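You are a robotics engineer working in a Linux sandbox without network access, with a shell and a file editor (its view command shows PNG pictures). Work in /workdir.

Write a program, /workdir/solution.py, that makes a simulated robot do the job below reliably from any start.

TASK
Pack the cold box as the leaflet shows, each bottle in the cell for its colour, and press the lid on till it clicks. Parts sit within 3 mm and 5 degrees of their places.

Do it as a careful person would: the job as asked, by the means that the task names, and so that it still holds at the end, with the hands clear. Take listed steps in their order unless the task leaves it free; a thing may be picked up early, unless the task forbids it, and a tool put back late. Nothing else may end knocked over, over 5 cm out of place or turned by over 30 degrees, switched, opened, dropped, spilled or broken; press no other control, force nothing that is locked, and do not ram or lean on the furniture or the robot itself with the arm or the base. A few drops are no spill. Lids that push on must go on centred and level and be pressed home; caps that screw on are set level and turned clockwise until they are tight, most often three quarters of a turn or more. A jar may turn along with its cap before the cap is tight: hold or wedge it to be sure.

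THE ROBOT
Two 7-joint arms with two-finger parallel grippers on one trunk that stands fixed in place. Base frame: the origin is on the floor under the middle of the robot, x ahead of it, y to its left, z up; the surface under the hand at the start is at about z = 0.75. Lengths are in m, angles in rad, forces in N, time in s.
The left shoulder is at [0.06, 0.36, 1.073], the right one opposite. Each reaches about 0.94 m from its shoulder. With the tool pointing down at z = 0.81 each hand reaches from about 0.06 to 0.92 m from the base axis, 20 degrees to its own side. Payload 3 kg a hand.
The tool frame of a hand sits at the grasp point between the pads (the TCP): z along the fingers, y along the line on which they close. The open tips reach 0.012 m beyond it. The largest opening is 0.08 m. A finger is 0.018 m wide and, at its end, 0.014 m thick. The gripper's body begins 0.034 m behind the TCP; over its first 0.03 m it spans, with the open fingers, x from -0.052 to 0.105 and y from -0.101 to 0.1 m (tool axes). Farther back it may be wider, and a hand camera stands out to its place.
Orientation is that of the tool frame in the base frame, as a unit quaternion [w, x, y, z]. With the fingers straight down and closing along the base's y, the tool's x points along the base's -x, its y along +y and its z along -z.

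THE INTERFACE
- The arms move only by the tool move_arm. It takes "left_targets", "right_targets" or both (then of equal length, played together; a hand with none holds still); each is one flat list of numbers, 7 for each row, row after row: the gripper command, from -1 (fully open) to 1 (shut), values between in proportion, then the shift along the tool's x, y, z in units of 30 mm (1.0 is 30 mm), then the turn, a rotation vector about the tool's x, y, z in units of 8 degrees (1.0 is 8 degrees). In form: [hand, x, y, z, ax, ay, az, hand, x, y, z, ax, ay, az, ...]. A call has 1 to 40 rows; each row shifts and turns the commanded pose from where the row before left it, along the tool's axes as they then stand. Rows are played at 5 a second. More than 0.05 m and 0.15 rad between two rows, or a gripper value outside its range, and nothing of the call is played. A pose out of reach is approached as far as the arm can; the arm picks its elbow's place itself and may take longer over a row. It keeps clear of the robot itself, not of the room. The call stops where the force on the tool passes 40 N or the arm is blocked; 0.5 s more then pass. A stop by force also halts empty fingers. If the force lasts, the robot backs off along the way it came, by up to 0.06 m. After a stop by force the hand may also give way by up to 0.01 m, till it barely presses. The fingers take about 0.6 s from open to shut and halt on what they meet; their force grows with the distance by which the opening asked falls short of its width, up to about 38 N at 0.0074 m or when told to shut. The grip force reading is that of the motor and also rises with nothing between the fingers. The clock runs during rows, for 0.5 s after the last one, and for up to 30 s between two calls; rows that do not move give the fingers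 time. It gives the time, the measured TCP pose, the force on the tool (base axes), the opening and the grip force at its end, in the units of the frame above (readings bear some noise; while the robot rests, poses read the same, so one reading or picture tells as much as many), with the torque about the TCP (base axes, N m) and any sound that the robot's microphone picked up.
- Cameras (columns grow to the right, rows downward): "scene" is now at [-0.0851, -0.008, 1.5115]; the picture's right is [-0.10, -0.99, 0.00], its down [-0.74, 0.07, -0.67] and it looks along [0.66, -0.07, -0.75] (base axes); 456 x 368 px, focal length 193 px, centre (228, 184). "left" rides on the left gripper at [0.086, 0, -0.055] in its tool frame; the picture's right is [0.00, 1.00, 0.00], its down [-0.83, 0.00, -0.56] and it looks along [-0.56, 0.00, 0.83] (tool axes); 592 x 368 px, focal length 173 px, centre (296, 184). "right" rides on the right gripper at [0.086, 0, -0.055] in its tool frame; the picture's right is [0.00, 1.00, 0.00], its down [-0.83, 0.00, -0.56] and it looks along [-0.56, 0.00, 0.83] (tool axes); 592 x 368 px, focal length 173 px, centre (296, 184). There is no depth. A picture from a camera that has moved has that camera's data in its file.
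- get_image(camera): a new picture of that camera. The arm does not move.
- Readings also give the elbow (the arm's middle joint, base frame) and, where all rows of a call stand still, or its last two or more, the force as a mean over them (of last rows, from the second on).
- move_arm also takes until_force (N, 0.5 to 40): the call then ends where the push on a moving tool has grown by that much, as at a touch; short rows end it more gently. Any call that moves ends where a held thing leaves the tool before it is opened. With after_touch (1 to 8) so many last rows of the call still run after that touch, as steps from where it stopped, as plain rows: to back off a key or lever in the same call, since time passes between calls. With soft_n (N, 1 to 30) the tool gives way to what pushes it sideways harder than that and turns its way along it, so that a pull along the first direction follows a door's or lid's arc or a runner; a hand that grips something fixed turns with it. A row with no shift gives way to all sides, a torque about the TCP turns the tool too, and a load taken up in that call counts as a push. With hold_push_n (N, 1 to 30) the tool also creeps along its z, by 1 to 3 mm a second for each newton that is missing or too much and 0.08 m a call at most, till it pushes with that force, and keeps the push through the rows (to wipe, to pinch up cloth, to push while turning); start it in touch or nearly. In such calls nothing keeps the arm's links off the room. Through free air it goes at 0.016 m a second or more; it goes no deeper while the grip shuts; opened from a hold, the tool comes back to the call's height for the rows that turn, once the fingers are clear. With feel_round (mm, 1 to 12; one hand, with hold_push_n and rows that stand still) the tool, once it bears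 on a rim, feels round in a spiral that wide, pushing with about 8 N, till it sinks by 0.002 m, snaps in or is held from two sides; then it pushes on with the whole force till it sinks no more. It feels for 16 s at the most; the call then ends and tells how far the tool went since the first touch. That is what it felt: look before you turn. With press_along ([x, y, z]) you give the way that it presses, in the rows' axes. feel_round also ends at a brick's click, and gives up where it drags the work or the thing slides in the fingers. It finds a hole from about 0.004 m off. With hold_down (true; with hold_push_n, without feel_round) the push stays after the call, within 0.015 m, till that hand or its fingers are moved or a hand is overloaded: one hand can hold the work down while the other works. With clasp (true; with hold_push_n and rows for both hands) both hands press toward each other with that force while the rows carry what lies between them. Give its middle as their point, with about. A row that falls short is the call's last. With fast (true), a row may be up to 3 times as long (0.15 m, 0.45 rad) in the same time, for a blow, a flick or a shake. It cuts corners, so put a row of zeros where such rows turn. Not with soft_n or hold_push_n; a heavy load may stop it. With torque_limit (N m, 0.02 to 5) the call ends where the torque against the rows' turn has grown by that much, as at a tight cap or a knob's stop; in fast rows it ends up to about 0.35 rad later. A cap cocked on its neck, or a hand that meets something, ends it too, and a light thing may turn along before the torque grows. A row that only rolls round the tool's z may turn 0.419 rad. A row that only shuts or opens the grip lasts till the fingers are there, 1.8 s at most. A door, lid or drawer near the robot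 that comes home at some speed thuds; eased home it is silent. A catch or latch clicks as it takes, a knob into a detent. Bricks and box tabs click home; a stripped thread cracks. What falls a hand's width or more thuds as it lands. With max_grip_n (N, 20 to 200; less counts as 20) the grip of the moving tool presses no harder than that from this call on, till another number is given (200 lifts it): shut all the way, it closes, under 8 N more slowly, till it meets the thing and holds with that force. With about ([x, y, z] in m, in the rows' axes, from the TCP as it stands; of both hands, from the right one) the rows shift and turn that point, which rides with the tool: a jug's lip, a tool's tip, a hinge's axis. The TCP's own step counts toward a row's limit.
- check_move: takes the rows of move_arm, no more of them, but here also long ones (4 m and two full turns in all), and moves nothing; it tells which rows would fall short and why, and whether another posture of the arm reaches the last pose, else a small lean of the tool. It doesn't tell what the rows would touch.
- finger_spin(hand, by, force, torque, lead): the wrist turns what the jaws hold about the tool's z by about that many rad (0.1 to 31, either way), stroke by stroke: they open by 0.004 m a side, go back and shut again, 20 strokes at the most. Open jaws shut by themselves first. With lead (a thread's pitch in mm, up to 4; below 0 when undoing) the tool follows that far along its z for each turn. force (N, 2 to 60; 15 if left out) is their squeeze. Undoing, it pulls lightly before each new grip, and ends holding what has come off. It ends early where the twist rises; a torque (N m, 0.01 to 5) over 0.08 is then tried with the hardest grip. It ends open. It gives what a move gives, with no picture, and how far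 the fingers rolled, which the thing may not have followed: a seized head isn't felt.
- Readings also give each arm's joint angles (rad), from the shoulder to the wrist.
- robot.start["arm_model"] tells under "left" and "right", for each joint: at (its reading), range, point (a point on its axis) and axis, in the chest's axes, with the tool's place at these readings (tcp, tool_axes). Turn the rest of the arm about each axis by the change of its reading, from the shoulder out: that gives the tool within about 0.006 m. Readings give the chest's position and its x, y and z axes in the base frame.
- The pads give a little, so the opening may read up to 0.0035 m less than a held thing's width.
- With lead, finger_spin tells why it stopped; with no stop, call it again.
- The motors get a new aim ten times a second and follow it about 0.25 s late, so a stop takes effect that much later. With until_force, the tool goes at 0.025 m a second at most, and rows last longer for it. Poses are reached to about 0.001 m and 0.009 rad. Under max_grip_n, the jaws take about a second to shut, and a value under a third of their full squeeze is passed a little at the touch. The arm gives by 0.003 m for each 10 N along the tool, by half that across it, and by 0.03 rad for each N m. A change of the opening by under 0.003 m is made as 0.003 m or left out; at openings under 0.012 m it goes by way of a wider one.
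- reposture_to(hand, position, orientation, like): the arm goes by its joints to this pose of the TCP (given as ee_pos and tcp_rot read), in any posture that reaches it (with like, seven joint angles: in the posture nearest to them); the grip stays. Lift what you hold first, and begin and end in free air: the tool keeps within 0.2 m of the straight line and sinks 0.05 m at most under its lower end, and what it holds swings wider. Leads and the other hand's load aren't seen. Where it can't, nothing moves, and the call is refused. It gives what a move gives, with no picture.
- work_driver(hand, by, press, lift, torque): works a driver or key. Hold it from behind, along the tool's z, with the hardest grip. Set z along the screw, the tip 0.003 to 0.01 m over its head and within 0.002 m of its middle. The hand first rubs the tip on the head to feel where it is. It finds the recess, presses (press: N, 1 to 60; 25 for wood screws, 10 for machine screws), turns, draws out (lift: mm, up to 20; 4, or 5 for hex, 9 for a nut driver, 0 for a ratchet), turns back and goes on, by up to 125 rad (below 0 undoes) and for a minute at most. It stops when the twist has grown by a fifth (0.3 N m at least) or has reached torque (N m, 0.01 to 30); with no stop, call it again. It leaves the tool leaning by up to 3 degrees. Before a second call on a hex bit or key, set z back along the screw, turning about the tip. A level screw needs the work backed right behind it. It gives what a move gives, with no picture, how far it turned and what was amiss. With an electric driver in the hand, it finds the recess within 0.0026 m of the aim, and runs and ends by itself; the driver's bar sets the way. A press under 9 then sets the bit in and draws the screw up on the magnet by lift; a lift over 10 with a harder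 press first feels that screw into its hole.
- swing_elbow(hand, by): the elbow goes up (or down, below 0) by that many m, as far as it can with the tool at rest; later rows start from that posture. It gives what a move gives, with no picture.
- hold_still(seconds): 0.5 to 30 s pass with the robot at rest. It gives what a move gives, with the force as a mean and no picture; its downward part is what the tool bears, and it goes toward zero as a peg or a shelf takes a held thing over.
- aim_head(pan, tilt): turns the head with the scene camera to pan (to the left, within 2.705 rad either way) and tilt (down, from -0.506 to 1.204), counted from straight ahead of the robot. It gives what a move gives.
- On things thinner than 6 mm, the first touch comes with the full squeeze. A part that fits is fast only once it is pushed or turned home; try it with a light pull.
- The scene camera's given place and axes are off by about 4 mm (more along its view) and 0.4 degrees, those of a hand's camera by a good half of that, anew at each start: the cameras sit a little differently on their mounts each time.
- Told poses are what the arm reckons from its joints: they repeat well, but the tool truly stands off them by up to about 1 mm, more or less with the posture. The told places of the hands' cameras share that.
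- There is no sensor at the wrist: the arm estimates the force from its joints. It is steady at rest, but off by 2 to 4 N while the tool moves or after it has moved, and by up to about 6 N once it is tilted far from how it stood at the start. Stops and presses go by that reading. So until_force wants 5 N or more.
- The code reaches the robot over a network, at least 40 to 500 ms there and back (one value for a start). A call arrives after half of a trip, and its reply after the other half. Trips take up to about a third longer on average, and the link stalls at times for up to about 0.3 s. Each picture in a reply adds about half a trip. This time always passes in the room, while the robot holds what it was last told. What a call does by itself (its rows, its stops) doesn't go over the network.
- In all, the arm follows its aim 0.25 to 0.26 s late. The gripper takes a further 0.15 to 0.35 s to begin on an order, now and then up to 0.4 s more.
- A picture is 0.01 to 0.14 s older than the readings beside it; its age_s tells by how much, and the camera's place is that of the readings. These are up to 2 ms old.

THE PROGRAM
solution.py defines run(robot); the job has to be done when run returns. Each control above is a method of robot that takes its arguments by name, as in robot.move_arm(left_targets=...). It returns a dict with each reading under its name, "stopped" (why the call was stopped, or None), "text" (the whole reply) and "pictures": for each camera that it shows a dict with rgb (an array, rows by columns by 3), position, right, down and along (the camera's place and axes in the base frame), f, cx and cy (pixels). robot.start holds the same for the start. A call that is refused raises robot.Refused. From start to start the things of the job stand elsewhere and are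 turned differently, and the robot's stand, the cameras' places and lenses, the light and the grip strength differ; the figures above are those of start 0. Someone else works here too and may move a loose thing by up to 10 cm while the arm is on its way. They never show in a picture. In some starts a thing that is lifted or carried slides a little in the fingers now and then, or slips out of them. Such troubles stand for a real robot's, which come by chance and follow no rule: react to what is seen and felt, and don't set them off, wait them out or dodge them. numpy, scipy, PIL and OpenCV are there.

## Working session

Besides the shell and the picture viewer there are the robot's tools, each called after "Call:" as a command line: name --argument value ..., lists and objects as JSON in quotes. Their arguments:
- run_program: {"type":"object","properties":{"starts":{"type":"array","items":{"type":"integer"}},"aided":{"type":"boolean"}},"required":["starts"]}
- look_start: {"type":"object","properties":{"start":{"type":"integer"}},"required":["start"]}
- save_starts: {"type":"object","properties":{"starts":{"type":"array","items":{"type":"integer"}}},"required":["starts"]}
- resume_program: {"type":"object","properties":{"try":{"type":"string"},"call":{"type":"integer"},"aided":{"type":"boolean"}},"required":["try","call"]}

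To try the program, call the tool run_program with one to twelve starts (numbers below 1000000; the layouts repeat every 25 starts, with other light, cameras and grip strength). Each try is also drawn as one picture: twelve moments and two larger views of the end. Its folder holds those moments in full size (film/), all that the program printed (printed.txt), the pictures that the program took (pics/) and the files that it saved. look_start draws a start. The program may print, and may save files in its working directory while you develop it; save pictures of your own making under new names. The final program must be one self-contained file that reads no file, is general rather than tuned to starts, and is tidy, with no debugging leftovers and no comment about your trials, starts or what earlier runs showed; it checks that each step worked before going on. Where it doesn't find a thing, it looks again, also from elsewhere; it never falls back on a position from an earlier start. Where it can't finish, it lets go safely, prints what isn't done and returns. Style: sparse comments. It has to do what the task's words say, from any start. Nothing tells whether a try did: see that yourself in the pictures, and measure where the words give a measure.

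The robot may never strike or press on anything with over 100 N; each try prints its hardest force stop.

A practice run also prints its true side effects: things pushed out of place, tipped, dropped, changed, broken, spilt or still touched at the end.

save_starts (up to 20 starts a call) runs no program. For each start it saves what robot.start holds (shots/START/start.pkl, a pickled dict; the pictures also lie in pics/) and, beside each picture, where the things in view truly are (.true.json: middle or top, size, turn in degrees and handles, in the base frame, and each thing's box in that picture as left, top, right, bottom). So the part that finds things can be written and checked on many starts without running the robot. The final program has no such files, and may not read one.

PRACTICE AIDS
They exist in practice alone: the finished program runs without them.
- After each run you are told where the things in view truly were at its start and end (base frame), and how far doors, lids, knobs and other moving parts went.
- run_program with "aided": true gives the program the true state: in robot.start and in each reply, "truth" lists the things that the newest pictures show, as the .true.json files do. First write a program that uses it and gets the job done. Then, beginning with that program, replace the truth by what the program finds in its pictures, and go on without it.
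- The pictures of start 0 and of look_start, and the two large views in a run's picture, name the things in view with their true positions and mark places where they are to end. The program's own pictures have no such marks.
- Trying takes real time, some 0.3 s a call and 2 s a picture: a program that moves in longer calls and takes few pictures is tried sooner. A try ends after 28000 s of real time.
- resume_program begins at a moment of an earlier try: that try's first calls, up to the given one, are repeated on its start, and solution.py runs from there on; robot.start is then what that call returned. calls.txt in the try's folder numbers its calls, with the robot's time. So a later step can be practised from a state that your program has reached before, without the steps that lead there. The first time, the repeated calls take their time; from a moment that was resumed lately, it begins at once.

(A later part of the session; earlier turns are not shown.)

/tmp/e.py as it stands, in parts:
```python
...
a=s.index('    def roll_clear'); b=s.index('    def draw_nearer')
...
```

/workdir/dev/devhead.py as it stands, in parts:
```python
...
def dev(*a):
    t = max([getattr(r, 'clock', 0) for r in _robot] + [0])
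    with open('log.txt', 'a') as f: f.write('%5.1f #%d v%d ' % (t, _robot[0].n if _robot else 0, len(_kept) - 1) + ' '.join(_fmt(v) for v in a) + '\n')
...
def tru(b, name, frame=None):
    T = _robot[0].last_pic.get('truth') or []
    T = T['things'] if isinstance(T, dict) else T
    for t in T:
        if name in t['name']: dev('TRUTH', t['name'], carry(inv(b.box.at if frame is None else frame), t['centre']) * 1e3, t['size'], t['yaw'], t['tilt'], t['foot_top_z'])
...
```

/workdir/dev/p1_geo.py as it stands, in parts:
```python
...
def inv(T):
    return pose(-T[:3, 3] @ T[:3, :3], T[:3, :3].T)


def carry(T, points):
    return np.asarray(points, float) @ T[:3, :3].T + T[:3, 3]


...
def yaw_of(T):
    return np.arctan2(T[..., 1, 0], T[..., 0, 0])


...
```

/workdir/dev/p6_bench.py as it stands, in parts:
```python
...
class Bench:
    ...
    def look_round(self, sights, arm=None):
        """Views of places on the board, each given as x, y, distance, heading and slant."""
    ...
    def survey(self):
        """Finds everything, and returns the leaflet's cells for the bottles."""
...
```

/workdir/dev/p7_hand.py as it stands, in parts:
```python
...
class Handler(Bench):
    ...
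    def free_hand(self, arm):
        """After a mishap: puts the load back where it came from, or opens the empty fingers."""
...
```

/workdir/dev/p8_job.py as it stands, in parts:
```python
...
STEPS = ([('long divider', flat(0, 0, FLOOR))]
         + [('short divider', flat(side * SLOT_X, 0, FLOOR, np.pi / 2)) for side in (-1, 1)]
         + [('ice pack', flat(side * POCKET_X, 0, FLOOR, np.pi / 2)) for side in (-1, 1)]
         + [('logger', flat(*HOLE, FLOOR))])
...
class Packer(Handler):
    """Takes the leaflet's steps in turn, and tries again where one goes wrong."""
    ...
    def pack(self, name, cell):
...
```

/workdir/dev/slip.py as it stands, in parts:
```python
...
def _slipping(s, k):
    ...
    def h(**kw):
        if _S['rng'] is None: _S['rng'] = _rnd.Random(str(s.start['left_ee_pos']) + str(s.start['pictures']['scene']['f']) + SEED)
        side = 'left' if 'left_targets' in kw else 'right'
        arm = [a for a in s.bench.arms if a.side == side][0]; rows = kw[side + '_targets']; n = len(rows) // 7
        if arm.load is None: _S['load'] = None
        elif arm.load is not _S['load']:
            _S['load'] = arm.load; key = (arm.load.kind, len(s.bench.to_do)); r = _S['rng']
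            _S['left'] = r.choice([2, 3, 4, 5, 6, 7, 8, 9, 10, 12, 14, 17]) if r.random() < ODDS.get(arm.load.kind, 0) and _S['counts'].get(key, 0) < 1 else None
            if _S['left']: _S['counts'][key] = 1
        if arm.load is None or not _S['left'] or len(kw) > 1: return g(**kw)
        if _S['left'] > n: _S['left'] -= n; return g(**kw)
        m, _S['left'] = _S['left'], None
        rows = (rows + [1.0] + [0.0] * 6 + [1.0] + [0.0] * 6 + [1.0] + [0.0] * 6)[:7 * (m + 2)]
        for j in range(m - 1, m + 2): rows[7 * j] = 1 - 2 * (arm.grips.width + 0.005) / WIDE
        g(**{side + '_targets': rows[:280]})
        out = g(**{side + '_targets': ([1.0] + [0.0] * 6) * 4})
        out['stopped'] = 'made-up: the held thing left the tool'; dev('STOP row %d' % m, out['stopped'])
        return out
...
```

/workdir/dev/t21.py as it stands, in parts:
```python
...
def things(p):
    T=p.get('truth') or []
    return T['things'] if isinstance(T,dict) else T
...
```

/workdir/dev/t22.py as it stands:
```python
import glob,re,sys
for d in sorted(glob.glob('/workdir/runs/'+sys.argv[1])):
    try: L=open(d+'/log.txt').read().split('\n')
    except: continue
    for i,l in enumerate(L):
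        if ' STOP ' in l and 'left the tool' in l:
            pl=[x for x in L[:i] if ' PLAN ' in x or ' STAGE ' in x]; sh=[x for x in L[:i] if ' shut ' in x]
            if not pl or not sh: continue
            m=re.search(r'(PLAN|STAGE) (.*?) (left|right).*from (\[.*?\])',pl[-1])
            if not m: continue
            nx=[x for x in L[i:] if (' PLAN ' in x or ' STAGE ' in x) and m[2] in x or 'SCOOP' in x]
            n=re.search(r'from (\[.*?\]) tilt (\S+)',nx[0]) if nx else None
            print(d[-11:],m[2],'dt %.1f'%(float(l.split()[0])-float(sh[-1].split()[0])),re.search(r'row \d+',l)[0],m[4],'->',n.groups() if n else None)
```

```bash
cd /workdir; tail -22 runs/070_start164/log.txt | cut -c1-200; cat runs/070_start164/off.txt | head -30 | cut -c1-250; cat dev/p2_arm.py
```

```text
700.5 #306 v82 STRAIGHTENED left [-5.9 -5.2 -0.1 25.8 -0.1 10.8 0.1]
714.8 #312 v85 refit lid [79.4 90.2] 578 [-1.7 -1.4 1.0 -6.6 -0.7 -0.0] 298 294 1
721.6 #315 v85 shut 14.6 38.6 [0.1 0.0 69.0]
731.5 #321 v86 gauge 0.904 185 [-0.8 0.3 1.9 1.8 1.3 2.0] 108 far 112 [-1.0 0.3 1.9 1.8 1.2 2.0] 25.1
733.4 #323 v87 gauge 0.953 185 [-0.6 0.3 1.7 0.3 2.0 0.4] 123 far 125 [-0.7 0.3 1.8 0.3 1.9 0.4] 25.2
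733.4 #323 v87    true [0.0 -0.0 22.0] tilt 0 span 1 boxerr [0.7 0.7 -0.2 3.3 -0.8 3.8]
749.2 #328 v87 down [0.6 0.2 7.3] [-4.1 -1.4 -2.0] True
749.2 #329 v88 gauge 0.925 185 [-0.8 0.3 1.8 0.7 1.6 -0.2] 116 far 118 [-1.0 0.3 1.9 0.7 1.5 -0.1] 25.2
749.2 #329 v88 slope -3.25 [0.4 0.2 7.4]
749.2 #329 v88    true [1.4 -0.0 5.0] tilt 0 span 1 boxerr [0.7 0.7 -0.2 3.3 -0.8 3.8]
751.0 #331 v89 gauge 0.953 185 [-0.6 0.3 1.7 0.3 2.6 0.2] 123 far 125 [-0.7 0.3 1.8 0.3 2.6 0.2] 25.2
751.0 #331 v89    true [0.0 -1.4 22.0] tilt 0 span 0 boxerr [0.7 0.7 -0.2 3.3 -0.8 3.8]
771.5 #337 v89 down [-0.2 0.0 3.4] [-1.7 -2.0 0.5] True
771.5 #338 v90 gauge 0.922 185 [-0.8 0.3 1.8 0.8 0.8 -0.4] 115 far 116 [-1.0 0.3 1.9 0.9 0.6 -0.5] 25.2
771.5 #338 v90 slope 0.892 [-0.2 0.1 3.5]
771.5 #338 v90    true [0.0 -0.0 1.0] tilt 0 span 0 boxerr [0.7 0.7 -0.2 3.3 -0.8 3.8]
778.0 #339 v90 KEY heard snap
778.0 #339 v90 SOUND heard snap
778.0 #339 v90 press [-2.2 -4.3 1.2] snap
785.8 #344 v92 check lid 0.893 486 [0.5 -0.6 0.7 -2.2 -1.9 -2.6] [0.4 0.3 0.3 1.3 1.2 0.9] 1
785.8 #344 v92    true [0.0 0.0 -0.0] tilt 0 span 0 boxerr [1.4 -0.0 -0.2 3.3 -0.8 3.8]
785.8 #344 v92 DONE
l 1 453 0.380 1.073 -0.72 0.28 -0.20 -5.00 -2.64 -5.21
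r 2 383 0.747 0.949 -0.69 -0.38 0.84 -0.46 -1.32 2.73
r 4 107 0.688 1.036 0.18 -0.51 -0.41 -2.06 4.96 1.08
r 6 103 0.741 0.949 0.34 0.50 0.54 2.30 -3.66 0.52
r 8 190 0.565 1.022 -0.41 0.21 -0.70 -0.82 -3.62 -5.21
r 10 125 0.445 1.058 -0.49 0.25 -0.26 2.39 -4.66 4.52
r 12 153 0.363 1.022 -0.11 0.60 0.01 3.10 -1.55 5.91
r 14 218 0.579 1.000 0.82 -0.13 -0.54 -0.75 2.95 -2.47
r 16 109 0.622 0.976 0.63 0.42 -0.13 -1.47 4.06 2.55
r 18 336 0.380 1.073 -0.39 0.40 0.10 -0.73 -4.41 -1.12
l 19 710 0.790 0.938 0.15 -0.64 -0.59 -2.29 0.95 2.99
l 21 126 0.761 1.053 0.30 -0.06 0.69 -2.16 4.47 4.52
l 23 126 0.790 0.938 0.27 -0.02 0.51 1.88 -1.45 4.88
l 25 352 0.823 1.006 -0.41 -0.29 -0.61 -2.96 5.84 -3.37
l 27 43 0.838 0.990 -0.58 0.73 0.12 5.05 2.93 1.87
l 29 644 0.380 1.073 -0.39 0.06 -0.10 -9.41 -3.37 -1.39
r 30 734 0.758 0.871 0.66 -0.58 0.18 0.67 3.94 2.00
r 32 18 0.762 0.869 0.36 -0.77 -0.50 0.90 4.09 -1.61
r 34 7 0.762 0.861 0.69 -0.80 0.23 -1.68 -2.94 -1.80
r 37 50 0.762 0.864 -0.27 -0.94 -0.33 0.53 -2.90 -1.46
r 38 128 0.773 0.888 -0.47 -0.71 -0.25 -3.87 -2.09 -3.55
r 40 8 0.772 0.880 0.46 -0.51 -0.02 -4.18 -4.72 -2.53
r 42 0 0.772 0.880 -0.08 0.16 0.27 -1.34 1.15 -1.40
r 48 55 0.772 0.913 0.64 0.36 -0.73 -3.33 -0.85 -1.40
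r 50 23 0.771 0.889 0.32 0.11 0.90 0.56 -0.38 -3.03
r 52 200 0.684 0.871 0.76 0.63 0.90 2.98 0.24 -2.27
r 54 19 0.687 0.866 0.61 0.57 -0.18 -0.18 1.22 -0.41
r 56 7 0.687 0.858 -0.33 0.52 0.70 -2.15 -2.73 5.81
r 59 50 0.687 0.861 0.11 0.46 0.22 -1.44 -0.43 2.65
r 60 195 0.794 0.909 0.35 -0.14 0.82 -2.99 1.66 5.12
# ---------------------------------------------------------------- arms

EYE = pose((0.086, 0, -0.055), np.array([[0, 1, 0], [-0.8268, 0, -0.5624], [-0.5624, 0, 0.8268]]).T)
WIDE = 0.08
PARKED = 0.6
OUT_OF_REACH = 'out of reach'
ROW_UNITS = np.repeat([0.03, np.radians(8)], 3)
SCATTER = np.diag(np.repeat([0.001, 0.005], 3) ** 2)
PALM = np.vstack([skin(-0.021, 0.021, -0.101, 0.101, -0.050, -0.0345, 0.011),
                  skin(-0.032, 0.032, -0.104, 0.104, -0.125, -0.058, 0.023),
                  skin(-0.052, -0.03, -0.017, 0.017, -0.085, -0.041, 0.012),
                  skin(0.068, 0.105, -0.018, 0.018, -0.075, -0.036, 0.013),
                  skin(0.03, 0.07, -0.008, 0.008, -0.095, -0.062, 0.02)])
FINGER = np.array([(x, y, z) for z, w, y0, y1 in ((0.012, 0.009, 0.002, 0.014), (0.003, 0.009, 0, 0.015),
                                                  (-0.007, 0.0095, 0.002, 0.016), (-0.017, 0.0105, 0.008, 0.022),
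                                                  (-0.027, 0.0105, 0.012, 0.027))
                   for x in (-w, 0, w) for y in (y0, (y0 + y1) / 2, y1)])


def hand_points(opening):
    finger = FINGER + (0, opening / 2, 0)
    return np.vstack([PALM, finger, finger * (1, -1, 1)])


class Arm:
    def __init__(self, robot, side):
        self.robot, self.side = robot, side
        self.sign = 1 if side == 'left' else -1
        start = robot.start
        model = start['arm_model'][side]
        chest = pose(start['chest position'], np.array(start['chest axes'], float).T)
        self.zero, self.range = np.array(model['at']), np.array(model['range'])
        self.points = carry(chest, model['point'])
        self.axes = unit(np.array(model['axis']) @ chest[:3, :3].T)
        self.tool = chest @ pose(model['tcp'], np.array(model['tool_axes']).T)
        self.shoulder = self.points[0]
        self.keep_out = Thing('arm', flat(*self.shoulder * (1, -1, 1), -PARKED * self.sign))
        self.shunned = []
        self.camera = Camera(side)
        self.heard = ''
        self.read(start)
        self.aim, self.doubt = self.at, SCATTER
        self.width = WIDE
        self.load = self.grips = self.origin = self.hold = self.first_hold = None
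        self.parked = False

    def read(self, reply):
        w, x, y, z = reply[self.side + '_tcp_rot']
        self.at = pose(reply[self.side + '_ee_pos'], Rotation.from_quat([x, y, z, w]).as_matrix())
        self.joints = np.array(reply[self.side + '_joint angles'])
        self.force = np.array(reply[self.side + '_ft_force'])  #DEV
        self.opening = reply[self.side + '_opening']
        self.reply = reply
        self.heard += str(reply.get('heard', ''))

    def chain(self, q):
        """Tool axes and place, joint points and joint axes for rows of joint angles."""
        R, p = np.tile(np.eye(3), (len(q), 1, 1)), np.zeros((len(q), 3))
        points, axes = [], []
        for i in range(7):
            points.append(R @ self.points[i] + p)
            axes.append(R @ self.axes[i])
            R = R @ turn((q[:, i:i + 1] - self.zero[i]) * self.axes[i])
            p = points[-1] - R @ self.points[i]
        return R @ self.tool[:3, :3], R @ self.tool[:3, 3] + p, np.stack(points, 1), np.stack(axes, 1)

    def bearing(self, position):
        d = np.asarray(position) - self.shoulder
        return np.arctan2(d[..., 1], d[..., 0])

    def split(self, T):
        """The lean of tool poses, and their heading as the wrist gets there."""
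        lean = swing_to(-T[..., :3, 2])
        centre = self.bearing(T[..., :3, 3]) + self.sign * self.range[6].mean()
        return lean, centre + wrap(yaw_of(turn(-lean) @ T[..., :3, :3] @ DOWN) - centre)

    def solve(self, poses):
        """Joint angles for tool poses with the elbow up, and how awkward each is (inf: out of reach)."""
        poses = np.array(poses)
        bearing = self.bearing(poses[:, :3, 3])
        q = np.tile([0, 0.5, 0, 1.7, 0, 0.95, 0.0], (len(poses), 1))
        q[:, 0] = -self.sign * bearing
        q[:, 6] = self.sign * (self.split(poses)[1] - bearing)
        free = [0, 1, 3, 4, 5, 6]
        for _ in range(16):
            R, p, points, axes = self.chain(q)
            miss = np.c_[poses[:, :3, 3] - p, 0.3 * turn_of(poses[:, :3, :3] @ R.transpose(0, 2, 1))]
            J = np.concatenate([np.cross(axes, p[:, None] - points), 0.3 * axes], 2)[:, free]
            step = np.linalg.solve(J @ J.transpose(0, 2, 1) + 1e-4 * np.eye(6), J @ miss[..., None])[..., 0]
            q[:, free] += step / np.maximum(1, np.abs(step).max(1, keepdims=True) / 0.4)
            q[:, 3] = np.maximum(q[:, 3], 0.6)
        room = np.minimum(q - self.range[:, 0], self.range[:, 1] - q).min(1)
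        cost = (4 * np.maximum(0, 1.1 - q[:, 3]) ** 2 + 6 * np.maximum(0, 0.5 - q[:, 5]) ** 2
                + 3 * np.maximum(0, 0.5 - room) ** 2 + 0.15 * q[:, 4] ** 2 + 0.03 * q[:, 6] ** 2
                + 4 * np.maximum(0, q[:, 3] - 2.4) * np.abs(q[:, 4]))
        for T in self.shunned:
            cost += 3 * (np.abs(poses - T)[:, :3] * (1, 1, 1, 5) < 0.35).all((1, 2))
        cost[(np.linalg.norm(miss, axis=1) > 0.0005) | (room < 0.04) | (q[:, 5] < 0.15)] = np.inf
        return q, cost

    def effort(self, poses):
        """How awkward each pose of an array is; fingers that point upward are ruled out."""
        costs = np.full(poses.shape[:-2], np.inf)
        downward = poses[..., 2, 2] < 0.05
        if downward.any():
            costs[downward] = self.solve(poses[downward])[1]
        return costs

    def links(self, q):
        """Balls that cover the forearm and the wrist, for rows of joint angles: middles and radii."""
        _, tip, points, axes = self.chain(q)
        elbow, wrist, flange = points[:, 3], points[:, 5], points[:, 6]
        balls = [(elbow + t * (wrist - elbow), 0.065) for t in (0, 0.25, 0.5, 0.75)]
        balls += [(wrist + t * axes[:, 5], 0.055) for t in (-0.06, 0, 0.06)]
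        balls += [(flange + t * unit(flange - tip), 0.05) for t in (0.035, 0.08, 0.13)]
        return np.vstack([b[0] for b in balls]), np.repeat([b[1] for b in balls], len(q))

    def is_contorted(self):
        """Whether the joints have strayed far from the posture that solve() reckons with."""
        q = self.solve([self.at])[0][0]
        planned, real = self.chain(np.array([q, self.joints]))[2][:, 3]
        twisted = np.abs(q - self.joints)[[2, 4]].max() > 1.3
        return np.linalg.norm(planned - real) > 0.15 or twisted or self.is_flipped()

    def is_flipped(self):
        """Whether the wrist is bent backward, where it soon comes to its end."""
        return self.joints[5] < 0.05

    def home(self, way=PARKED, out=0.38):
        way *= self.sign
        return pose(self.shoulder + (out * np.cos(way), out * np.sin(way), 0), tool_axes(way))

    def straighten(self):
        """Brings strayed joints back to the usual posture, in hops up and home. Tells whether it got there."""
        home = self.home()
        if self.at[2, 3] < home[2, 3] - 0.1:
            self.move(raised(self.aim, 0.04), until_force=12)
        first, usual, start = self.joints, self.solve([home])[0][0], self.at[:3, 3]
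        for share in np.linspace(0, 1, int(np.abs(usual - first).max() / 0.4) + 3)[1:]:
            q = first + share * (usual - first)
            arch = 0.08 * np.sin(np.pi * share) * UP
            place = start + (home[:3, 3] - start) * (share, share, min(1, 4 * share)) + arch
            for _ in range(20):
                q = np.clip(q, *(self.range + (0.08, -0.08)).T)
                (R,), (p,), (points,), (axes,) = self.chain(q[None])
                J = np.cross(axes, p - points)
                q = q + J @ np.linalg.solve(J.T @ J + 0.01 * np.eye(3), place - p)
            x, y, z, w = Rotation.from_matrix(R).as_quat().tolist()
            try:
                self.read(self.robot.reposture_to(hand=self.side, position=p.tolist(), orientation=[w, x, y, z],
                                                  like=q.tolist()))
                dev('hop', q * 10, self.joints * 10, self.at[:3, 3] * 1e3, np.degrees(np.arccos(np.clip(-R[2, 2], -1, 1))), self.reply['stopped'])  #DEV
            except self.robot.Refused:
                continue
            if self.reply['stopped']:
                break
        self.aim, self.doubt = self.at, SCATTER
        dev('STRAIGHTENED', self.side, self.joints * 10)  #DEV
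        return not self.short_of(home, 0.03)

    def between(self, A, B, step=0.04, angle=0.13):
        """Poses from A (left out) to B, turning the way round that the wrist allows."""
        (lean0, heading0), (lean1, heading1) = self.split(A), self.split(B)
        swept = np.linalg.norm(lean1 - lean0) + abs(heading1 - heading0)
        n = int(max(1, np.ceil(np.linalg.norm(B[:3, 3] - A[:3, 3]) / step), np.ceil(swept / angle)))
        return [pose(A[:3, 3] + t * (B[:3, 3] - A[:3, 3]),
                     turn(lean0 + t * (lean1 - lean0)) @ tool_axes(heading0 + t * (heading1 - heading0)))
                for t in np.arange(1, n + 1) / n]

    def play(self, poses, **options):
        """Leads the tool through the poses. Returns why it was stopped, or None."""
        grip = float(np.clip(1 - 2 * self.width / WIDE, -1, 1))
        for first in range(0, len(poses), 40):
            way = [self.aim, *poses[first:first + 40]]
            steps = [untwist(inv(A) @ B) / ROW_UNITS for A, B in zip(way, way[1:])]
            rows = [float(v) for step in steps for v in (grip, *step)]
            self.read(self.robot.move_arm(**{self.side + '_targets': rows}, **options))
            stopped = self.reply['stopped'] or (OUT_OF_REACH if 'out of reach' in self.reply['text'] else None)
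            self.track(way, stopped or '', free=not options)
            if stopped or self.short_of(way[-1], 0.02):
                return stopped or OUT_OF_REACH
        return None

    def track(self, way, stopped, free):
        """Keeps account of the commanded pose, about which the measured one scatters.

        An error in its axes shows as a drift over a long way, so a Kalman filter follows both.
        """
        row = re.search(r"row (\d+).*on the row's line", stopped)
        drift = np.eye(6)
        drift[:3, 3:] = np.cross(way[-1][:3, 3] - way[0][:3, 3], np.eye(3))
        self.doubt = drift @ self.doubt @ drift.T + 0.01 * SCATTER
        if row:
            A, B = way[int(row[1]) - 1:][:2]
            line = B[:3, 3] - A[:3, 3]
            share = np.clip(line @ (self.at[:3, 3] - A[:3, 3]) / (line @ line + 1e-12), 0, 1)
            self.aim = A @ twist(share * untwist(inv(A) @ B))
            self.doubt[:3, :3] += SCATTER[:3, :3]
        elif stopped or self.short_of(way[-1], 0.015):
            self.aim, self.doubt = self.at, SCATTER
        elif not free or np.allclose(way[0], way[-1]):
            self.aim = way[-1]
        else:
            dev_off(self, way[-1], untwist(inv(way[-1]) @ self.at), way[0])  #DEV
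            miss = np.r_[self.at[:3, 3] - way[-1][:3, 3], turn_of(self.at[:3, :3] @ way[-1][:3, :3].T)]
            gain = self.doubt @ np.linalg.inv(self.doubt + SCATTER)
            error, self.doubt = gain @ miss, self.doubt - gain @ self.doubt
            self.aim = pose(way[-1][:3, 3] + error[:3], turn(error[3:]) @ way[-1][:3, :3])

    def move(self, *goals, step=0.04, **options):
        poses = [self.aim]
        for goal in goals:
            poses += poses[1:][-1:] + self.between(poses[-1], goal, step)
        return self.play(poses[1:], **options)

    def feel(self, poses, firmer=0):
        """Plays the poses till the tool touches something. The force reads less surely when the tool is tilted."""
        return self.play(poses, until_force=float(11 - 5 * self.aim[2, 2] ** 2 + firmer))

    def press(self, way, force, shifts):
        """Keeps up a push in one direction while the tool goes through the shifts."""
        self.play([self.aim] * 4 + [shifted(self.aim, shift) for shift in shifts], hold_push_n=force,
                  press_along=(way @ self.aim[:3, :3]).tolist())
        self.aim = self.at

    def short_of(self, T, slack=0.006):
        off = untwist(inv(T) @ self.at)
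        return np.linalg.norm(off[:3]) > slack or np.linalg.norm(off[3:]) > 6 * slack

    def jaws(self, width):
        self.width = width
        self.play([self.aim] * 3)

    def rest(self):
        self.read(self.robot.hold_still(seconds=0.5))
```

```bash
cd /workdir/dev; for r in 037 048 051 054 056 061 070 0[0-3][0-6] 04[0-7]; do python t22.py "${r}_*"; done 2>&1 | cut -c1-170 | sort -u | tail -70; ls /workdir/runs | wc -l
```

```text
036_start54 ice pack dt 6.6 row 6 [235.0 -147.0 0.0] -> ('[164.3 -64.5 0.4]', '0.196')
036_start54 pink bottle dt 8.4 row 13 [264.8 74.1 -0.1] -> ('[374.8 -206.3 0.4]', '0.204')
036_start55 ice pack dt 3.2 row 5 [235.0 -147.0 0.0] -> ('[234.5 -147.0 -0.2]', '0.0792')
036_start55 ice pack dt 4.8 row 8 [235.0 -147.0 0.0] -> ('[234.5 -147.0 -0.2]', '0.0792')
036_start55 lid dt 5.6 row 3 [-317.8 -4.1 0.3] -> ('[-317.3 5.4 0.4]', '0.913')
036_start55 lid dt 57.6 row 1 [-317.8 -4.1 0.3] -> ('[-317.3 5.4 0.4]', '0.913')
036_start55 pink bottle dt 5.4 row 2 [275.7 -37.0 -0.2] -> ('[274.3 -34.0 -0.6]', '0.229')
036_start55 pink bottle dt 5.7 row 4 [276.0 40.4 -0.5] -> ('[288.3 8.6 -0.1]', '0.184')
036_start55 pink bottle dt 6.9 row 8 [-210.0 -125.0 0.0] -> ('[31.4 -81.2 36.6]', '89.6')
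036_start55 yellow bottle dt 6.8 row 10 [387.3 -22.6 -0.8] -> ('[237.0 105.6 2.2]', '42.4')
036_start56 green bottle dt 4.7 row 1 [210.0 -90.0 0.0] -> ('[206.3 -89.0 -0.0]', '0.375')
036_start56 green bottle dt 5.3 row 5 [179.5 -47.8 -0.0] -> ('[238.9 108.6 4.5]', '50.6')
036_start56 lid dt 3.4 row 2 [-270.4 -62.9 1.1] -> ('[-271.8 -62.0 1.0]', '0.422')
036_start56 pink bottle dt 4.7 row 1 [276.8 41.4 -0.5] -> ('[276.9 44.7 -0.2]', '0.32')
036_start56 pink bottle dt 5.2 row 1 [70.8 -125.6 -0.2] -> ('[70.5 -124.7 -0.2]', '0.21')
036_start56 yellow bottle dt 7.1 row 4 [201.3 40.5 -0.2] -> ('[201.9 40.8 0.2]', '0.134')
036_start56 yellow bottle dt 7.3 row 6 [381.1 -70.3 0.1] -> ('[276.2 -109.8 22.3]', '90.5')
036_start57 ice pack dt 3.9 row 4 [315.0 -147.0 0.0] -> ('[315.7 -146.5 0.2]', '0.0491')
036_start57 pink bottle dt 5.4 row 2 [264.1 84.0 -1.2] -> ('[168.3 -195.9 -0.3]', '0.415')
036_start57 yellow bottle dt 7.4 row 10 [95.6 -120.0 -0.0] -> ('[484.1 88.7 -9.9]', '0.774')
036_start60 green bottle dt 1.5 row 4 [480.8 58.2 -9.8] -> ('[481.5 57.8 -9.9]', '1.02')
036_start60 green bottle dt 3.6 row 4 [481.5 57.8 -9.9] -> ('[481.3 58.3 -9.9]', '0.884')
036_start60 ice pack dt 1.3 row 4 [235.0 -147.0 0.0] -> ('[236.4 -147.7 0.3]', '0.0934')
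036_start60 ice pack dt 6.2 row 10 [315.0 -147.0 0.0] -> None
036_start60 pink bottle dt 5.6 row 5 [276.1 39.7 -0.2] -> ('[254.7 38.4 -0.1]', '0.2')
036_start60 pink bottle dt 7.0 row 13 [359.7 17.1 -0.5] -> ('[61.7 -11.9 13.7]', '12')
036_start60 yellow bottle dt 3.6 row 4 [200.9 41.3 -0.5] -> ('[201.1 41.6 -0.6]', '0.717')
036_start61 green bottle dt 3.4 row 3 [423.7 80.0 -9.2] -> ('[422.9 79.6 -9.7]', '0.403')
036_start61 green bottle dt 5.5 row 2 [215.2 -32.3 -0.3] -> ('[213.5 -31.8 -0.2]', '0.287')
036_start61 ice pack dt 3.4 row 3 [235.0 -147.0 0.0] -> ('[235.3 -147.1 -0.2]', '0.0258')
036_start61 lid dt 6.4 row 10 [-245.0 -160.0 0.0] -> ('[-288.4 -48.8 -9.3]', '0.439')
036_start61 pink bottle dt 5.7 row 5 [277.3 -17.6 -0.5] -> ('[223.4 -17.4 -0.2]', '0.263')
036_start61 yellow bottle dt 5.1 row 4 [283.0 18.4 21.6] -> ('[296.7 5.7 21.4]', '91.1')
036_start61 yellow bottle dt 6.1 row 6 [200.0 41.5 -0.7] -> ('[391.9 -190.7 -5.4]', '0.391')
036_start62 green bottle dt 6.7 row 4 [366.7 51.4 -0.5] -> ('[366.6 51.6 -0.5]', '0.201')
036_start62 lid dt 4.9 row 2 [-310.1 -70.3 0.4] -> ('[-310.8 -69.5 0.6]', '0.183')
036_start62 pink bottle dt 4.8 row 1 [275.1 86.1 4.8] -> ('[275.2 85.3 5.0]', '52.6')
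036_start62 pink bottle dt 5.8 row 4 [273.4 78.5 -0.0] -> ('[371.3 -175.2 -0.1]', '0.226')
036_start62 yellow bottle dt 1.5 row 4 [375.5 -54.3 -0.5] -> ('[374.9 -54.5 -0.5]', '0.339')
036_start62 yellow bottle dt 5.8 row 4 [374.9 -54.5 -0.5] -> ('[373.1 -56.0 -0.5]', '0.122')
037_start79 ice pack dt 2.7 row 3 [315.0 -147.0 0.0] -> ('[315.4 -147.1 0.0]', '0.184')
051_start16 ice pack dt 1.6 row 4 [235.0 -147.0 0.0] -> ('[235.8 -145.9 -0.0]', '0.35')
051_start22 pink bottle dt 1.5 row 4 [472.7 67.6 -9.7] -> ('[476.7 66.0 -9.7]', '0.284')
051_start24 green bottle dt 4.7 row 10 [350.0 -55.0 0.0] -> ('[188.2 -43.2 9.0]', '30.1')
051_start24 ice pack dt 1.7 row 4 [315.0 -147.0 0.0] -> ('[314.3 -148.5 0.1]', '0.145')
48_start100 yellow bottle dt 1.5 row 4 [488.1 -26.8 -9.4] -> ('[492.1 -28.2 -9.5]', '0.379')
48_start100 yellow bottle dt 2.9 row 4 [418.7 -25.1 12.5] -> ('[488.1 -26.8 -9.4]', '0.491')
48_start104 green bottle dt 6.4 row 22 [412.1 53.7 12.4] -> ('[407.1 -97.1 13.6]', '90.9')
48_start110 green bottle dt 3.7 row 7 [480.3 56.6 -9.2] -> ('[455.3 22.8 -9.3]', '0.489')
54_start120 ice pack dt 1.6 row 4 [235.0 -147.0 -0.0] -> ('[234.7 -147.0 0.4]', '0.183')
54_start120 pink bottle dt 4.9 row 12 [275.3 40.2 -0.1] -> ('[265.7 -13.7 -0.4]', '0.124')
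54_start120 yellow bottle dt 1.4 row 4 [344.7 -20.1 -0.5] -> ('[345.1 -19.6 -0.7]', '0.277')
54_start122 pink bottle dt 3.6 row 5 [152.8 -187.8 0.1] -> None
54_start124 short divider dt 17.7 row 1 [35.0 -180.0 0.0] -> ('[-95.0 -180.0 0.0]', '0.0493')
56_start130 pink bottle dt 1.5 row 4 [275.1 42.2 -0.2] -> ('[276.3 40.9 -0.4]', '0.729')
56_start132 ice pack dt 1.8 row 4 [235.0 -147.0 -0.0] -> None
56_start133 yellow bottle dt 5.1 row 14 [422.7 -55.1 12.9] -> ('[203.8 95.6 3.3]', '49.8')
56_start134 ice pack dt 1.5 row 4 [235.0 -147.0 0.0] -> ('[234.3 -145.3 0.2]', '0.0237')
61_start135 ice pack dt 2.9 row 5 [315.0 -147.0 0.0] -> None
61_start135 yellow bottle dt 1.4 row 4 [199.7 41.8 -0.0] -> ('[198.8 42.2 0.3]', '0.364')
61_start135 yellow bottle dt 1.4 row 4 [200.9 42.1 -0.2] -> ('[199.7 41.8 -0.0]', '0.418')
61_start139 green bottle dt 1.6 row 4 [186.1 -40.5 -0.6] -> ('[190.3 -34.8 -0.0]', '0.373')
61_start140 green bottle dt 2.9 row 4 [156.5 -190.1 -0.3] -> ('[157.9 -175.6 -0.1]', '0.298')
61_start144 yellow bottle dt 1.5 row 4 [199.7 40.9 0.4] -> ('[199.7 40.3 -0.3]', '0.299')
61_start146 green bottle dt 2.8 row 4 [379.8 59.6 -0.1] -> ('[369.5 67.6 -0.6]', '0.397')
70_start165 ice pack dt 1.7 row 4 [315.0 -147.0 0.0] -> ('[316.2 -147.0 -0.1]', '0.203')
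70_start165 ice pack dt 1.9 row 4 [316.2 -147.0 -0.1] -> ('[316.1 -147.3 -0.4]', '0.18')
70_start170 yellow bottle dt 10.8 row 40 [200.5 96.1 4.9] -> ('[175.1 -15.7 20.5]', '89.6')
70_start171 green bottle dt 1.5 row 4 [206.3 -50.2 0.2] -> ('[205.7 -49.4 -0.0]', '0.48')
70_start172 short divider dt 3.9 row 8 [-95.0 -180.0 0.0] -> ('[-94.7 -179.5 1.1]', '0.737')
209
```

```bash
cd /workdir/dev; cat devhead.py | head -120; cat build.sh
```

```text
# ---- development only
import pickle as _pk, time as _tm
_kept = []
_robot = []
def _fmt(v):
    if isinstance(v, (float, np.floating)): return '%.3g' % v
    if isinstance(v, np.ndarray): return '[' + ' '.join('%.1f' % x if abs(x) < 1000 else '%.0f' % x for x in v.ravel()) + ']'
    return str(v)
def dev(*a):
    t = max([getattr(r, 'clock', 0) for r in _robot] + [0])
    with open('log.txt', 'a') as f: f.write('%5.1f #%d v%d ' % (t, _robot[0].n if _robot else 0, len(_kept) - 1) + ' '.join(_fmt(v) for v in a) + '\n')
def dev_keep(view):
    r = _robot[0].last_pic
    p = r['pictures'][view.camera.name]
    _pk.dump(dict(picture=p, name=view.camera.name, opening=view.opening, truth=r.get('truth'), mount=view.camera.mount, gains=view.camera.gains,
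                  things=[(t.kind, t.at, t.colour, t.packed) for t in _robot[0].bench.things] if _robot[0].bench else []), open('v%03d.pkl' % len(_kept), 'wb'))
    _kept.append(1)
class Rec:
    def __init__(s, r): s.r = r; s.start = r.start; s.Refused = r.Refused; s.clock = 0; s.n = 0; s.bench = None; s.keys = set(); _robot.append(s)
    def __getattr__(s, k):
        f = getattr(s.r, k)
        def g(**kw):
            try: out = f(**kw)
            except s.Refused as e: dev('REFUSED', k, str(e)[:400]); raise
            s.n += 1
            s.clock = out.get('clock', s.clock)
            if k == 'get_image': s.last_pic = out
            if out.get('stopped') and 'as much as was asked' not in out['stopped']: dev('STOP', out['stopped'][:200])
            if 'out of reach' in out.get('text', ''): dev('REACH', [l[l.find('row'):] if 'out of reach' in l else l[l.find('['):] for l in out['text'].split('\n') if 'out of reach' in l or (l.startswith(kw.get('hand') or list(kw)[0].split('_')[0]) and 'joint angles' in l)])
            for key in out:
                if key not in s.start and key not in s.keys and 'stopped in' not in key and 'mean force' not in key: s.keys.add(key); dev('KEY', key, str(out[key])[:200])
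                if 'sound' in key or 'heard' in key: dev('SOUND', key, out[key])
            return out
        return g
def restore(b, run, k):
    import glob
    d = glob.glob('/workdir/runs/' + run)[0]
    for j in range(k + 1):
        p = _pk.load(open(d + '/v%03d.pkl' % j, 'rb'))
        for a in b.arms:
            if a.side == p['name']: a.camera.mount, a.camera.gains, a.camera.known = p['mount'], p['gains'], True
    b.things = []
    for kind, at, c, packed in p['things']:
        t = Thing(kind, at, c); t.packed = packed; b.things.append(t)
        if kind in ('box', 'board', 'backdrop', 'leaflet'): setattr(b, kind, t)
    for a in b.arms:
        a.parked = a.side != p['name']
        if not a.parked: a.width = p['opening']
def tru(b, name, frame=None):
    T = _robot[0].last_pic.get('truth') or []
    T = T['things'] if isinstance(T, dict) else T
    for t in T:
        if name in t['name']: dev('TRUTH', t['name'], carry(inv(b.box.at if frame is None else frame), t['centre']) * 1e3, t['size'], t['yaw'], t['tilt'], t['foot_top_z'])
def dev_off(arm, goal, off, start):
    d = goal[:3, 3] - arm.shoulder; r = unit(d * (1, 1, 0)); F = np.array([r, np.cross(UP, r), UP]) @ goal[:3, :3]
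    with open('off.txt', 'a') as f: f.write('%s %d %d %.3f %.3f ' % (arm.side[0], _robot[0].n, 1e3 * np.linalg.norm(goal[:3, 3] - start[:3, 3]), np.hypot(*d[:2]), goal[2, 3]) + ' '.join('%.2f' % (v * 1e3) for v in np.r_[F @ off[:3], F @ off[3:]]) + '\n')
def dev_tru(b, thing, cell):
    T = _robot[0].last_pic.get('truth') or []
    T = T['things'] if isinstance(T, dict) else T
    box = [t for t in T if t['name'] == 'cold box']
    B = flat(*box[0]['centre'][:2], 0.759, np.radians(box[0]['yaw'])) if box else b.box.at
    c = [(carry(inv(B @ cell), t['centre']) - (0, 0, t['size'][2] / 2), t) for t in T if thing.kind.split()[0] in t['name'] and t['name'] != 'cold box']
    if c:
        p, t = min(c, key=lambda o: np.linalg.norm(o[0][:2]))
        dev('   true', p * 1e3, 'tilt', t['tilt'], 'span %.0f' % ((t['foot_top_z'][1] - t['foot_top_z'][0] - t['size'][2]) * 1e3), 'boxerr', untwist(inv(B) @ b.box.at) * 1e3)
def dev_pack(b, name='ice pack'):
    T = _robot[0].last_pic.get('truth') or []
    T = T['things'] if isinstance(T, dict) else T
    for t in T:
        if name in t['name'] and 'board' not in t['name'] and abs(t['foot_top_z'][0] - .775) + abs(t['foot_top_z'][1] - .861) > .004: dev('   pack', carry(inv(b.board.at), t['centre']) * 1e3, 'tilt', t['tilt'], 'z', (np.array(t['foot_top_z']) - .759) * 1e3)
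def dev_scoop(p, b):
    L = inv(b.board.at) @ p.grasp(); P = inv(b.board.at) @ p.target
    dev('SCOOP', p.arm.side, 'cost', p.cost, 'attack', np.degrees(p.attack), 'style', p.style[:3, 3] * 1e3, p.style[:3, 2], 'tcp', L[:3, 3] * 1e3, 'z', L[:3, 2], 'to', carry(P, p.thing.shape.middle) * 1e3, 'putz', (P @ p.style)[:3, 2])
def dev_plan(tag, plan, b):
    dev(tag, plan.thing.name, plan.arm.side, plan.style[:3, 3] * 1e3, 'lean', np.degrees(np.arctan2(plan.style[0, 2], -plan.style[2, 2])), 'skew', np.degrees(yaw_of(plan.spin)), 'drop', plan.drop, 'cost', plan.cost, 'from', carry(inv(b.board.at), plan.thing.at[:3, 3]) * 1e3, 'tilt', np.degrees(tilt_of(plan.thing.at)), 'to', carry(inv(b.board.at), plan.target[:3, 3]) * 1e3)
def dev_joints(arm):
    q = arm.solve([arm.at])[0][0]; a, b = arm.chain(np.array([q, arm.joints]))[2][:, 3]
    with open('joints.txt', 'a') as f: f.write('%s %d %.0f %.0f %s %s\n' % (arm.side[0], _robot[0].n, np.linalg.norm(a - b) * 1e3, np.degrees(tilt_of(arm.at @ pose(axes=DOWN))), _fmt(arm.joints), _fmt(q)))
_snap = Bench.snap
def _snap2(self, arm):
    view = _snap(self, arm); dev_keep(view); return view
Bench.snap = _snap2
_run = run
def run(robot):
    import traceback
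    try:
        _run(Rec(robot))
    except SystemExit:
        pass
    except Exception:
        dev('CRASH', traceback.format_exc()[-700:])
#!/bin/bash
# build.sh [extra files]: development build; build.sh final: tidy build
cd /workdir/dev
if [ "$1" = final ]; then cat p[0-9]_*.py | grep -v '#DEV$' | sed -e :a -e '/^\n*$/{$d;N;ba' -e '}' > ../solution.py; else cat p[0-9]_*.py devhead.py "$@" > ../solution.py; fi
python -m py_compile ../solution.py && rm -rf ../__pycache__; wc -l ../solution.py
```

```bash
cd /workdir/dev; cat > drop.py <<'E'

# ---- development only: drop each divider and look at it
ODDS = {'long divider': 0.5, 'short divider': 1.0}
SEED = 'd'
def _work(self):
    self.survey()
    for i, (name, cell) in enumerate(STEPS[:3]):
        self.to_do = STEPS[i:]
        try:
            self.pack(name, cell)
        except Trouble as e:
            arm = min(self.arms, key=lambda a: a.parked); thing = arm.load; spot = arm.at[:3, 3]
            if thing is None or 'made-up' not in str(e) and 'come up' not in str(e): dev('OTHER', e); return
            was = inv(self.board.at) @ arm.at @ arm.hold
            self.free_hand(arm)
            self.things.remove(thing)
            x, y = np.clip(carry(inv(self.board.at), spot)[:2], (-0.2, -0.15), (0.45, 0.1))
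            k = len(_kept)
            self.look_round([(x, y, 0.24, heading, 0.55) for heading in (0.7, 1.57, 2.5)] + [(x, y, 0.24, 1.57, 0.1)], arm)
            dev('DROPPED', name, 'views', k, len(_kept), 'from', was[:3, 3] * 1e3, np.degrees(yaw_of(was)))
            tru(self, name, self.board.at)
Packer.work = _work
E
sed -i 's/r.choice(\[2, 3, 4, 5, 6, 7, 8, 9, 10, 12, 14, 17\])/r.choice(ROWS)/' slip.py; echo "ROWS = [2, 3, 4, 5, 6, 7, 8, 9, 10, 12, 14, 17]" >> slip.py; echo "ROWS = [3, 4, 5, 7, 8, 9, 10, 11, 12, 13, 14, 16, 18]" >> drop.py; ./build.sh slip.py drop.py
```

```text
2505 ../solution.py
```

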